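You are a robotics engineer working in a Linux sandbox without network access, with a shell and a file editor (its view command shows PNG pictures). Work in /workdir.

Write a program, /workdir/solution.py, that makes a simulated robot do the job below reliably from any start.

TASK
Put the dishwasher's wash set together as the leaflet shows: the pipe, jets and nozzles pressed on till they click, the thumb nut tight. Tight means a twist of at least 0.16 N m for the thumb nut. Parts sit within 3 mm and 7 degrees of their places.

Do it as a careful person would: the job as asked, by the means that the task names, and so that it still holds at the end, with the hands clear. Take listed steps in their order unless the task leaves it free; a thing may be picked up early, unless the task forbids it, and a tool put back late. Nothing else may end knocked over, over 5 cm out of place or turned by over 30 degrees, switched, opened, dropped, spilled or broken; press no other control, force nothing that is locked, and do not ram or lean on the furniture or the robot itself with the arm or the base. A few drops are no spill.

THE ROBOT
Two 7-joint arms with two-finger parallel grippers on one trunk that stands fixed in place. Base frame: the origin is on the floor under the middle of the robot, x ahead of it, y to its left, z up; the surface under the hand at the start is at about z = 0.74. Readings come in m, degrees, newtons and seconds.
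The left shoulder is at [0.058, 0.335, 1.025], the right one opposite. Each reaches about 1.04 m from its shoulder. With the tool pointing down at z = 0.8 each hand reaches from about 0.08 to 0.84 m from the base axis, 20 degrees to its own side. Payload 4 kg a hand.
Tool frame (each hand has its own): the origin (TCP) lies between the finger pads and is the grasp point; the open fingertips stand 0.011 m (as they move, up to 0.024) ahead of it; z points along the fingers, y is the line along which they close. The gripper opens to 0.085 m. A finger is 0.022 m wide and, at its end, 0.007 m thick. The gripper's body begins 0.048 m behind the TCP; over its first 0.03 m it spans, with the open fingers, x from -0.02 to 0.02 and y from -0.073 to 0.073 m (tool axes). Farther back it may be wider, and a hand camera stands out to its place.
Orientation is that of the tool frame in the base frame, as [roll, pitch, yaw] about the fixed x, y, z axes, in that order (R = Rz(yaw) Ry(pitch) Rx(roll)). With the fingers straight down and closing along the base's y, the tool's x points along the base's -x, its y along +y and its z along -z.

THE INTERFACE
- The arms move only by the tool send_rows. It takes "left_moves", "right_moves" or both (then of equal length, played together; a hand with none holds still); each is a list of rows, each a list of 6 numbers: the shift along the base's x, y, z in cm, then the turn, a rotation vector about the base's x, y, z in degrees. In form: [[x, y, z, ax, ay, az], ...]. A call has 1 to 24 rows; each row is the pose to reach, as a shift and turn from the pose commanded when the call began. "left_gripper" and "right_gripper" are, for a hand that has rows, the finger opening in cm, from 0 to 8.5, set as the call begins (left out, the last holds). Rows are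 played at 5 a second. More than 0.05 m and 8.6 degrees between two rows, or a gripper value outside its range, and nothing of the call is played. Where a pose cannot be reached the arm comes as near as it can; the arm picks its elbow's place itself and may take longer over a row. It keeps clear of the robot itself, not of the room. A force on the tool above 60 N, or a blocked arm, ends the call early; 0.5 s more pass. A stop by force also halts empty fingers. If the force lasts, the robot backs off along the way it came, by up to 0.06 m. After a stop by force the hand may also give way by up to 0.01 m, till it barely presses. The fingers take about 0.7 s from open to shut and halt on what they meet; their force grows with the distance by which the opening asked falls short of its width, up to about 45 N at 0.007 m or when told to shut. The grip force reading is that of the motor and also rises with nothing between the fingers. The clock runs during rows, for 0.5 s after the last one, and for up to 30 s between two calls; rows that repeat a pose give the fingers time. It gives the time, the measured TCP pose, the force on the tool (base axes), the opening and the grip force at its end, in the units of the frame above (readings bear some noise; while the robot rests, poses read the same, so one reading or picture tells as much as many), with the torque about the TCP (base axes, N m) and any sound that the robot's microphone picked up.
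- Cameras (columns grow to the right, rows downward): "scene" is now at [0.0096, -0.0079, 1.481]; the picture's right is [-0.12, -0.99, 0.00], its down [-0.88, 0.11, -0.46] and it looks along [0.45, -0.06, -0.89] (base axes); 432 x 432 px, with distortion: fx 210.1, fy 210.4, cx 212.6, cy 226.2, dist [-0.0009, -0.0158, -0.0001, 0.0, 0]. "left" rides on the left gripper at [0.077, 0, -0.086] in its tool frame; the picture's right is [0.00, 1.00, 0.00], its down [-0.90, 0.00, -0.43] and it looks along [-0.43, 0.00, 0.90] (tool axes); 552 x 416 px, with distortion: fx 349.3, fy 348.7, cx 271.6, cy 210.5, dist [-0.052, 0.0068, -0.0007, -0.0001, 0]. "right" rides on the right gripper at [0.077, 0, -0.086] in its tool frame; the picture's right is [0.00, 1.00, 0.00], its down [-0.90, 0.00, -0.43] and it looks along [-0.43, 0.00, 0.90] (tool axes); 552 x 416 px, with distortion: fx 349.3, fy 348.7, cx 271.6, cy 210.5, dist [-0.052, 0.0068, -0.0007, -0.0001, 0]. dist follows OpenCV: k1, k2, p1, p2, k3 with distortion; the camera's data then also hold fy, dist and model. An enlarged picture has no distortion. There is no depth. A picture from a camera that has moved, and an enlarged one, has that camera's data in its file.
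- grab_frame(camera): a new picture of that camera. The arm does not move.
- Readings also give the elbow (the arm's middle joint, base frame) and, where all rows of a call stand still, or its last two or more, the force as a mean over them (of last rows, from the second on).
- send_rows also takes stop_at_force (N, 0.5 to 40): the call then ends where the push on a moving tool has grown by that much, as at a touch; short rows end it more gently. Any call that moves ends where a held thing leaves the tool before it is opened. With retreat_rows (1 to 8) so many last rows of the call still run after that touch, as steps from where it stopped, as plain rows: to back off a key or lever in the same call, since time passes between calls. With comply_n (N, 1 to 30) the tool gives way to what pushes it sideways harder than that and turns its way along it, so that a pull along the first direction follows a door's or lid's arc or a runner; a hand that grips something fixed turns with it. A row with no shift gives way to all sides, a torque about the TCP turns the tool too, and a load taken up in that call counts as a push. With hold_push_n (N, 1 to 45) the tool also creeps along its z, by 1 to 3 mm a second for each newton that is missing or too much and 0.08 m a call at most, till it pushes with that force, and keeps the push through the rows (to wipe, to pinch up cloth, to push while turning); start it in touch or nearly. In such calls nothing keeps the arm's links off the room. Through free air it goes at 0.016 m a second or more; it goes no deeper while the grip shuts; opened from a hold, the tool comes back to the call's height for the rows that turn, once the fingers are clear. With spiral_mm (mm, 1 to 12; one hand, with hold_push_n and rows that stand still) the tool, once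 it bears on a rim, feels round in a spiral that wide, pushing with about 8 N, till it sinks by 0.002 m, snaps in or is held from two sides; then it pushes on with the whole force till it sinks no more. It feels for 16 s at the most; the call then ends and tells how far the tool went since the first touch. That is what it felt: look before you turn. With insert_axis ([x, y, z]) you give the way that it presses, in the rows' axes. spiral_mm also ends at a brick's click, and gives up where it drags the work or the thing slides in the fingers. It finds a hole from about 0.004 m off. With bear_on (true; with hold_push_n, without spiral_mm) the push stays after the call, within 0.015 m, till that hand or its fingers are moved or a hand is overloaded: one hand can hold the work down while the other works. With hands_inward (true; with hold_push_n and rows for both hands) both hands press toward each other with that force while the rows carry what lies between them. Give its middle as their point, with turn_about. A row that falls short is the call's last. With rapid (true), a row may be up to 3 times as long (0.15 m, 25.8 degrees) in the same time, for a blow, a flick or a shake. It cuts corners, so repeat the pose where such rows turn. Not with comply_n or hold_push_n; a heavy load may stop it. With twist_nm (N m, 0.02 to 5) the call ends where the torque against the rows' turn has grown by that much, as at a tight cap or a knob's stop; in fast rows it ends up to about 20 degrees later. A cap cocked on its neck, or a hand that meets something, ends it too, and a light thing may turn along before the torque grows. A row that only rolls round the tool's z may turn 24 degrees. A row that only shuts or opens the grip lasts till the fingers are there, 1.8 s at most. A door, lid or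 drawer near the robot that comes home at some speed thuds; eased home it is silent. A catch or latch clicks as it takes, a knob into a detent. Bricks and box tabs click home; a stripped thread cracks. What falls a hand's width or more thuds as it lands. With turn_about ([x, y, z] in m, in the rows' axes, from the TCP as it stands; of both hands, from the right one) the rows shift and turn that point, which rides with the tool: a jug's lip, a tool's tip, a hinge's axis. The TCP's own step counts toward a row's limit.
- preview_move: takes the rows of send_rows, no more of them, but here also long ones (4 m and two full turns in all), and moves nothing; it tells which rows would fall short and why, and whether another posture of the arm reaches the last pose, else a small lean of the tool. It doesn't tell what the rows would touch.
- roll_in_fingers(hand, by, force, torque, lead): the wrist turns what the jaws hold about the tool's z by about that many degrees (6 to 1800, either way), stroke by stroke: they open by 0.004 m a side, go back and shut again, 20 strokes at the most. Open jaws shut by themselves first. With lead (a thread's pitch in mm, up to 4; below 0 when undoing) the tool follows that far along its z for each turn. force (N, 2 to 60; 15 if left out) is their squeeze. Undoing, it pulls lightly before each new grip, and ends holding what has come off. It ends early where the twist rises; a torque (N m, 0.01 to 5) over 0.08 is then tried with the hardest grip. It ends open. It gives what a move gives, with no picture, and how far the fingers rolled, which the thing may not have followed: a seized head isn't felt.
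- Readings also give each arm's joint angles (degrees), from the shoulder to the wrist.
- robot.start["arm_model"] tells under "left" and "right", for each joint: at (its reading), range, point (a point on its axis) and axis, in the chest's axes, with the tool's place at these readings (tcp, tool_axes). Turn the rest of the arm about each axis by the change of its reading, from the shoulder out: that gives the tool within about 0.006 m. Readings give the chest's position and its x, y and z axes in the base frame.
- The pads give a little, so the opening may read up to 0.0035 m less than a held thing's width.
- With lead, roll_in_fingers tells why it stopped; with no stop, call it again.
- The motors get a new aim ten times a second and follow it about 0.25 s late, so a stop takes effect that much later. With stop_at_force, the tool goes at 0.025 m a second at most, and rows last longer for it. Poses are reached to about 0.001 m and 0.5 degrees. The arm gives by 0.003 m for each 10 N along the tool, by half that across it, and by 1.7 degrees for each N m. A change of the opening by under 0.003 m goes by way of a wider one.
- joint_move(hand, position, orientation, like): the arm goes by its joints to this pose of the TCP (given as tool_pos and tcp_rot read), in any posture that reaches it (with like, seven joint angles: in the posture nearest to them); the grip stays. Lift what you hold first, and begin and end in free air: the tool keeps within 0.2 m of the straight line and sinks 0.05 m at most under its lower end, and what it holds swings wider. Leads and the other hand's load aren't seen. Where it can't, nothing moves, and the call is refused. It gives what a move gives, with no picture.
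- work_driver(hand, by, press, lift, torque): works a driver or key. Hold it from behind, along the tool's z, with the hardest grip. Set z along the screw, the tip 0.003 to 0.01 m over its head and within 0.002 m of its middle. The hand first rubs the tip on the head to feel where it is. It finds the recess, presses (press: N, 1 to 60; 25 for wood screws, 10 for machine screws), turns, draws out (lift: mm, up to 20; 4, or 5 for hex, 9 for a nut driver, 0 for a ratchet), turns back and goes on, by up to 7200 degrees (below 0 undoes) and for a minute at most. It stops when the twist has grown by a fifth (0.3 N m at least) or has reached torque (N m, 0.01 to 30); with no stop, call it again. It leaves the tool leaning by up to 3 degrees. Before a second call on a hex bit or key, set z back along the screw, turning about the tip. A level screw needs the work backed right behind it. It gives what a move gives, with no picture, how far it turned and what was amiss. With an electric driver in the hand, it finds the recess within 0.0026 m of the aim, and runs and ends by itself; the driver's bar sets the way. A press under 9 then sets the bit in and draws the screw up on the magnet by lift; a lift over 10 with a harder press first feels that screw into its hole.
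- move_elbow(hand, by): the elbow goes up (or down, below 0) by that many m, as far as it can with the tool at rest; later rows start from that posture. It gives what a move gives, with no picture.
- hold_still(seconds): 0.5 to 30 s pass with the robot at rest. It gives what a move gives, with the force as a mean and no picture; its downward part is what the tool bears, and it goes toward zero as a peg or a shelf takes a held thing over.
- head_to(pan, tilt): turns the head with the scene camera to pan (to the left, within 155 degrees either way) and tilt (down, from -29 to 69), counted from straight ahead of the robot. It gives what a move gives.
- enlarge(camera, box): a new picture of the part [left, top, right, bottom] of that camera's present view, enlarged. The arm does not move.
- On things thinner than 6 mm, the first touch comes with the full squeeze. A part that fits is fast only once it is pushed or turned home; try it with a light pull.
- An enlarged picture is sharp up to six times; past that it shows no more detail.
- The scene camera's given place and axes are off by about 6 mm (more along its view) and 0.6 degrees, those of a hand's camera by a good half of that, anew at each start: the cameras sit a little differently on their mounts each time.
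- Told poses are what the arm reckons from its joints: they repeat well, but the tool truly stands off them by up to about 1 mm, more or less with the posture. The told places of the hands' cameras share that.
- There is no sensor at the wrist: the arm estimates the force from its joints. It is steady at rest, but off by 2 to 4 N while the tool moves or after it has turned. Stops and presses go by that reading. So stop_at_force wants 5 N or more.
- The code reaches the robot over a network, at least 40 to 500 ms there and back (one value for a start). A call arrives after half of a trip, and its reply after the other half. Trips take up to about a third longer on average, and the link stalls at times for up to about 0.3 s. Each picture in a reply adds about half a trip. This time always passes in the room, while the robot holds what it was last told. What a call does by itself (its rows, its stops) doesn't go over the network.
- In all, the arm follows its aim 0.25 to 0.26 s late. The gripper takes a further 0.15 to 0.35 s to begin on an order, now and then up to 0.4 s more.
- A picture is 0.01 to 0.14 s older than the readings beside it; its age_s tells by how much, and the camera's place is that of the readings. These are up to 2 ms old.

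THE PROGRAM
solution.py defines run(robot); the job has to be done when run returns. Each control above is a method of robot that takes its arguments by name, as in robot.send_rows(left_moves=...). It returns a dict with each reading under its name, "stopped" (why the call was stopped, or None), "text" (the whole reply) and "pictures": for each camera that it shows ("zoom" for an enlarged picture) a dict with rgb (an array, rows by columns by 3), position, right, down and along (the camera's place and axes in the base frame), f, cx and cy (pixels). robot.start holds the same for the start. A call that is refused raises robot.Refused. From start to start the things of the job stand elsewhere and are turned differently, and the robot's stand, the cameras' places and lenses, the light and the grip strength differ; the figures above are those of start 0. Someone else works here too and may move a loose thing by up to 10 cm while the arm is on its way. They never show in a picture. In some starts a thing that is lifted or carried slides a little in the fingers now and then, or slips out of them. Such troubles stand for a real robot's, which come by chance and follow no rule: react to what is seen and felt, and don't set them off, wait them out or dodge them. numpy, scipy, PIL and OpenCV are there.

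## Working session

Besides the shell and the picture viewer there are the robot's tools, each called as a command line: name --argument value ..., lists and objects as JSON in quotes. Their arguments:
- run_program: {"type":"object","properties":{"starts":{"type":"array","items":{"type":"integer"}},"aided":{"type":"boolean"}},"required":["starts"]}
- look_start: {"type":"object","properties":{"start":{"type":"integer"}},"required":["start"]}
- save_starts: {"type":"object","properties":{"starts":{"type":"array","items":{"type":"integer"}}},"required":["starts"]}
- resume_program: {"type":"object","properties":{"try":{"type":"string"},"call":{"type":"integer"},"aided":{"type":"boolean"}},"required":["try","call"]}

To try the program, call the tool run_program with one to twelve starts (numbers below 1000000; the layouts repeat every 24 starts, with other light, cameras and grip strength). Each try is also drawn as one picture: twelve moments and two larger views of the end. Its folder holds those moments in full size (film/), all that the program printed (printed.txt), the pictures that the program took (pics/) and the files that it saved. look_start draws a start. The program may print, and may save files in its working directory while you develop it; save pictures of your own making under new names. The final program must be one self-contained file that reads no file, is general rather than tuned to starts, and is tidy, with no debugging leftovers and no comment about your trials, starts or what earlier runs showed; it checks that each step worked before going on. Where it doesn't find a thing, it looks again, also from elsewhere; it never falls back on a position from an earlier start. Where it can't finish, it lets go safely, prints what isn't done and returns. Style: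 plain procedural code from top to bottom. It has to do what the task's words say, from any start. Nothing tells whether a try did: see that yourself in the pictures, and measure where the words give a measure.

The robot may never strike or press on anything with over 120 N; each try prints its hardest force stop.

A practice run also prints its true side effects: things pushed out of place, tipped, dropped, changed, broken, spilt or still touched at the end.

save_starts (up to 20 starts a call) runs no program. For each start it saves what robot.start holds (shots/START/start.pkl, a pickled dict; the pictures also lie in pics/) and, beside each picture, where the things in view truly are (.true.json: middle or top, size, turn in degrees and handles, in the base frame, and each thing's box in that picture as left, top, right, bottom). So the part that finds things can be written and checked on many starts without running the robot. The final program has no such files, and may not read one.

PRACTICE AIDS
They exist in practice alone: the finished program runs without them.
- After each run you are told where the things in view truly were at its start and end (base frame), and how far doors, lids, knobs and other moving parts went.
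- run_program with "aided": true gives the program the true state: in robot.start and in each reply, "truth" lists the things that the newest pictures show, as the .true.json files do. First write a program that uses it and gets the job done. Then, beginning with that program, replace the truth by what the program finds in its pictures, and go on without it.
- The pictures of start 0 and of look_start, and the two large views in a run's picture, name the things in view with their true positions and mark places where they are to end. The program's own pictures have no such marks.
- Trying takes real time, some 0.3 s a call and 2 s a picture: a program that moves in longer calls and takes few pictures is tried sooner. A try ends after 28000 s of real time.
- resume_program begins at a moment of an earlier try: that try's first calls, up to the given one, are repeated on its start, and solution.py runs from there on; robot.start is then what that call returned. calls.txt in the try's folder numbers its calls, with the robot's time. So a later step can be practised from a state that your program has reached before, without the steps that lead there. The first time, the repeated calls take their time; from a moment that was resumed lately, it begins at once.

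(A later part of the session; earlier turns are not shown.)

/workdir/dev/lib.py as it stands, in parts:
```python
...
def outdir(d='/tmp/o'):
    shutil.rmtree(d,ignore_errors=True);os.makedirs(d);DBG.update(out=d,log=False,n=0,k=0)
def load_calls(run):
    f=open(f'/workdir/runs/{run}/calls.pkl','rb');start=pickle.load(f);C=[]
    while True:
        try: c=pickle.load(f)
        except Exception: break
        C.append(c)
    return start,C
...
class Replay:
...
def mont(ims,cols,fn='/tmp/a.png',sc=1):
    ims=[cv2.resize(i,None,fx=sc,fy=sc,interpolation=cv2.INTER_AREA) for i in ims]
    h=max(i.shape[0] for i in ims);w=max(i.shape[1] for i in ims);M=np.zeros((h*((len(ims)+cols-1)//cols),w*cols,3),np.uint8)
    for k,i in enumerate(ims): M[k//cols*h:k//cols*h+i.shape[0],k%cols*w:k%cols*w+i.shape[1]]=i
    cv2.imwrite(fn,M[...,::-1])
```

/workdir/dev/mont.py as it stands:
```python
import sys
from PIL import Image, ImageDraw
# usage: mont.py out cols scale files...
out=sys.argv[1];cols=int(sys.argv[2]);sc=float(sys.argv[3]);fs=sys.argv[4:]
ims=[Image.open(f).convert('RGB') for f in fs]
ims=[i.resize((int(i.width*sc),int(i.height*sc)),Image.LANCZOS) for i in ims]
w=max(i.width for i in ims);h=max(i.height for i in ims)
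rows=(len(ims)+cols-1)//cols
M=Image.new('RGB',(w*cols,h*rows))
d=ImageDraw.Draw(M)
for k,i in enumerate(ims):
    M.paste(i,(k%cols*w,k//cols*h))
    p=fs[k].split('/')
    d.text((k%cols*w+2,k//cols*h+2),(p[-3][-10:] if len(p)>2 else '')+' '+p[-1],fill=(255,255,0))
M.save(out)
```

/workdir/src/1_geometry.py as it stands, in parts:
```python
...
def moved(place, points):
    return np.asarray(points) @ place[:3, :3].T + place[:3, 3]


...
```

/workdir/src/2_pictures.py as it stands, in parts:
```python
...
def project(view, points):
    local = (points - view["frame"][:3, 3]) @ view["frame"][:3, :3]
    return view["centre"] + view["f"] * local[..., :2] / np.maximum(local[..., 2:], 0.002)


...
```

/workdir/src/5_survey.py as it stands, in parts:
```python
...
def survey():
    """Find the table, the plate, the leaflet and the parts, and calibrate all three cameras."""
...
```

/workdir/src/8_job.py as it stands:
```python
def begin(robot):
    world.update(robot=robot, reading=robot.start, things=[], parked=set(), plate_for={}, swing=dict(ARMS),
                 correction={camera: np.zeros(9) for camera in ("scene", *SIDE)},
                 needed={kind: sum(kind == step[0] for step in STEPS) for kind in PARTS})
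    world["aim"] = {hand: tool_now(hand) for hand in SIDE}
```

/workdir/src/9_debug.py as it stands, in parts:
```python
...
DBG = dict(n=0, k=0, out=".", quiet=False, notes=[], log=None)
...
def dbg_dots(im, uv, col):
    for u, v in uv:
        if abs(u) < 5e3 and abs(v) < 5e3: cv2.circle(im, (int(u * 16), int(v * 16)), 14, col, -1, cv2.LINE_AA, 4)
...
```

```bash
cd /workdir; ls runs/009_start8 | tr '\n' ' '; cut -c1-330 runs/009_start8/log.txt; python dev/mont.py /tmp/a.png 4 0.8 $(ls runs/009_start8/*things.jpg | tail -8)
```

```text
calls.pkl calls.txt d011_001_find_plate.jpg d011_002_find_leaflet.jpg d019_003_calibrate.jpg d019_004_calibrate.jpg d019_005_calibrate.jpg d019_006_calibrate.jpg d019_007_calibrate.jpg d019_008_calibrate.jpg d019_009_calibrate.jpg d019_010_calibrate.jpg d028_011_calibrate.jpg d028_012_calibrate.jpg d028_013_calibrate.jpg d028_014_calibrate.jpg d028_015_calibrate.jpg d028_016_calibrate.jpg d028_017_calibrate.jpg d028_018_calibrate.jpg d028_019_correct_head_camera.jpg d028_020_find_leaflet.jpg d028_021_things.jpg d028_022_things.jpg d028_023_things.jpg d028_024_things.jpg d028_025_things.jpg d028_026_things.jpg d028_027_things.jpg d028_028_things.jpg d028_029_things.jpg film film.png log.txt pics printed.txt solution.py state028.pkl 2 0    > head_to {'pan': 11.807084074874712, 'tilt': 54} [368.6 -71.8 1130.4 y-180 t0] F (0 0 0) T (0 0 0) gap 85.2
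2 2 route left 15 cost 15.3 room 30 strain 0.955 to [363.6 543.6 1030.0 y-66 t0]
3 6 route right 11 cost 11.3 room 30 strain 0.157 to [427.2 -358.7 1030.0 y96 t0]
11 10 plate score 0.933
11 10 leaflet score 0.977
11 10 view right 0.953 [475.5 150.7 1015.1 y-180 t-10]
11 10 route right 13 cost 13.3 room 30 strain 0.217 to [475.5 150.7 1015.1 y-180 t-10]
13 19 view right 0.93 [573.6 15.5 975.9 y105 t42]
13 19 route right 12 cost 12.3 room 30 strain 0.214 to [573.6 15.5 975.9 y105 t42]
15 23 view right 0.994 [495.6 147.3 1019.5 y5 t15]
15 23 route right 15 cost 15.3 room 30 strain 0.0443 to [495.6 147.3 1019.5 y5 t15]
17 28 view right 0.854 [487.1 98.7 1023.1 y-90 t5]
17 28 route right 13 cost 13.3 room 30 strain 0.607 to [487.1 98.7 1023.1 y-90 t5]
19 33 calibrated right 4 q 0.995 <539.0 160.1 790.1 y-90.2 t0.0> (-0.0234 -0.998 -1.07) (-0.203 -0.0793 0.405 -0.00495 0.00902 -0.0941) [np.float64(0.99), np.float64(0.98), np.float64(1.0), np.float64(1.0)]
19 33 route right 12 cost 12.3 room 30 strain 0.607 to [427.2 -359.2 1030.0 y-104 t0]
20 38 view left 0.951 [536.0 151.2 1023.1 y-156 t5]
20 38 route left 12 cost 12.3 room 30 strain 0.13 to [536.0 151.2 1023.1 y-156 t5]
22 42 view left 0.928 [518.5 262.5 1060.2 y-81 t30]
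22 42 route left 11 cost 11.3 room 30 strain 0.13 to [518.5 262.5 1060.2 y-81 t30]
24 46 view left 0.996 [495.4 152.0 1019.5 y-1 t15]
24 46 route left 11 cost 11.3 room 30 strain 0 to [495.4 152.0 1019.5 y-1 t15]
26 51 view left 0.816 [530.9 162.7 1082.4 y114 t5]
26 51 route left 15 cost 15.3 room 30 strain 0.716 to [530.9 162.7 1082.4 y114 t5]
28 56 calibrated left 4 q 0.996 <539.7 159.5 789.5 y-89.6 t0.0> (-2.27 -2.32 -7.74) (-0.0821 -0.32 -0.116 0.00689 0.0806 0.0663) [np.float64(1.0), np.float64(1.0), np.float64(0.54), np.float64(1.0)]
28 56 head 0.995 (-5.45 -0.842 -13.9) (-0.415 -0.312 -0.218)
28 56 leaflet score 0.976
28 56 seen scene wash arm 0.96 (391 468); rinse arm 0.99 (612 -60); pipe 0.91 (432 -78); nozzle 0.90 (401 -270); nut 0.89 (495 -179); jet 0.89 (584 624); nozzle 0.88 (485 -329); jet 0.87 (675 378); nozzle 0.86 (777 88); nozzle 0.85 (822 -144); spacer 0.82 (533 462); jet 0.77 (561 359); basket 0.75 (614 457); basket 0.70 (747 152
28 56 seen right wash arm 0.40 (608 -68); rinse arm 0.91 (608 -60); jet 0.88 (676 377); nozzle 0.84 (779 85); jet 0.59 (564 361); spacer 0.46 (432 -72)
28 56 seen right wash arm 0.19 (620 -48); rinse arm 0.44 (608 -60); jet 0.95 (678 146); jet 0.89 (676 377); nozzle 0.83 (777 86); basket 0.78 (748 152); ring 0.65 (678 273)
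28 56 seen right wash arm 0.35 (584 -64); rinse arm 0.81 (608 -60); jet 0.70 (678 147); jet 0.69 (564 361); pipe 0.59 (427 -77); spacer 0.59 (429 -75); ring 0.46 (387 428)
28 56 seen right wash arm 0.45 (391 460); rinse arm 0.38 (395 440); jet 0.93 (679 146); ring 0.55 (383 346); basket 0.54 (748 152)
28 56 seen left wash arm 0.43 (604 -64); rinse arm 0.98 (616 -60); jet 0.92 (680 147); spacer 0.79 (534 460); basket 0.66 (746 154); ring 0.63 (679 271); ring 0.54 (384 338); jet 0.51 (563 359)
28 56 seen left wash arm 0.27 (391 408); rinse arm 0.39 (612 -56); jet 0.92 (679 147); jet 0.92 (562 360); nozzle 0.85 (777 88); basket 0.75 (746 154); ring 0.59 (680 267); spacer 0.52 (432 -75); ring 0.49 (385 389)
28 56 seen left wash arm 0.34 (391 364); rinse arm 0.74 (612 -60); jet 0.90 (674 378); jet 0.86 (679 147); pipe 0.75 (429 -78); jet 0.68 (562 359); spacer 0.50 (433 -76); ring 0.47 (679 270)
28 56 seen left wash arm 0.43 (632 -68); rinse arm 0.96 (612 -60); jet 0.93 (680 148); jet 0.89 (674 378); basket 0.74 (750 153); nozzle 0.57 (824 -143); ring 0.54 (681 268)
28 56 ===== surveyed
```

View /tmp/a.png

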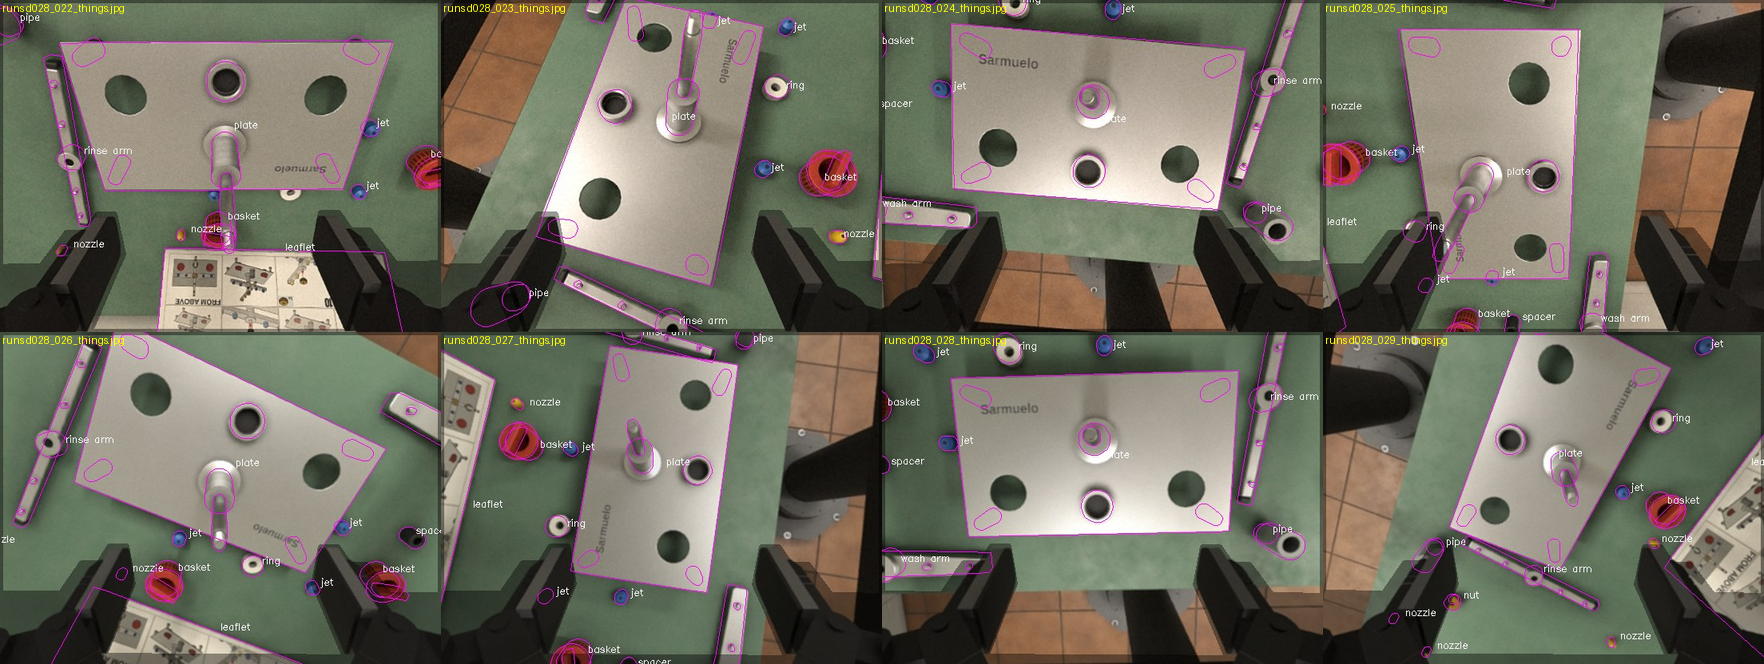

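```bash
cd /workdir && cat > /tmp/t.py <<'E'
exec(open('/workdir/dev/lib.py').read());outdir()
begin(Replay(*load_calls('009_start8')))
ims=[];bm=best_match;mu=match_upright
def best_match(view,field,inside,outs,spots,yaws):
    r=bm(view,field,inside,outs,spots,yaws);DBG['last']=(inside,outs);return r
def match_upright(view,field,kind,blob):
    s,p=mu(view,field,kind,blob)
    if s>.5 and kind in('ring','basket','pipe'):
        u=project(view,p[:3,3]+[0,0,.015]);a=view['rgb'].copy();b=np.dstack([field*100+128]*3).astype(np.uint8)
        M=np.array([[2,0,80-2*u[0]],[0,2,80-2*u[1]]]);a,b=[cv2.warpAffine(i,M,(160,160)) for i in (a,b)]
        for P,c in ((DBG['last'][0],(255,0,0)),(DBG['last'][1][0],(0,255,255))): dbg_dots(b,2*(project(view,moved(p,P))-u)+80,c)
        cv2.putText(a,'%s %.2f'%(kind,s),(2,12),0,.4,(255,255,0));ims.append(np.hstack([a,b]))
    return s,p
survey();mont(ims,5)
E
python /tmp/t.py
```

```text
(no output)
```

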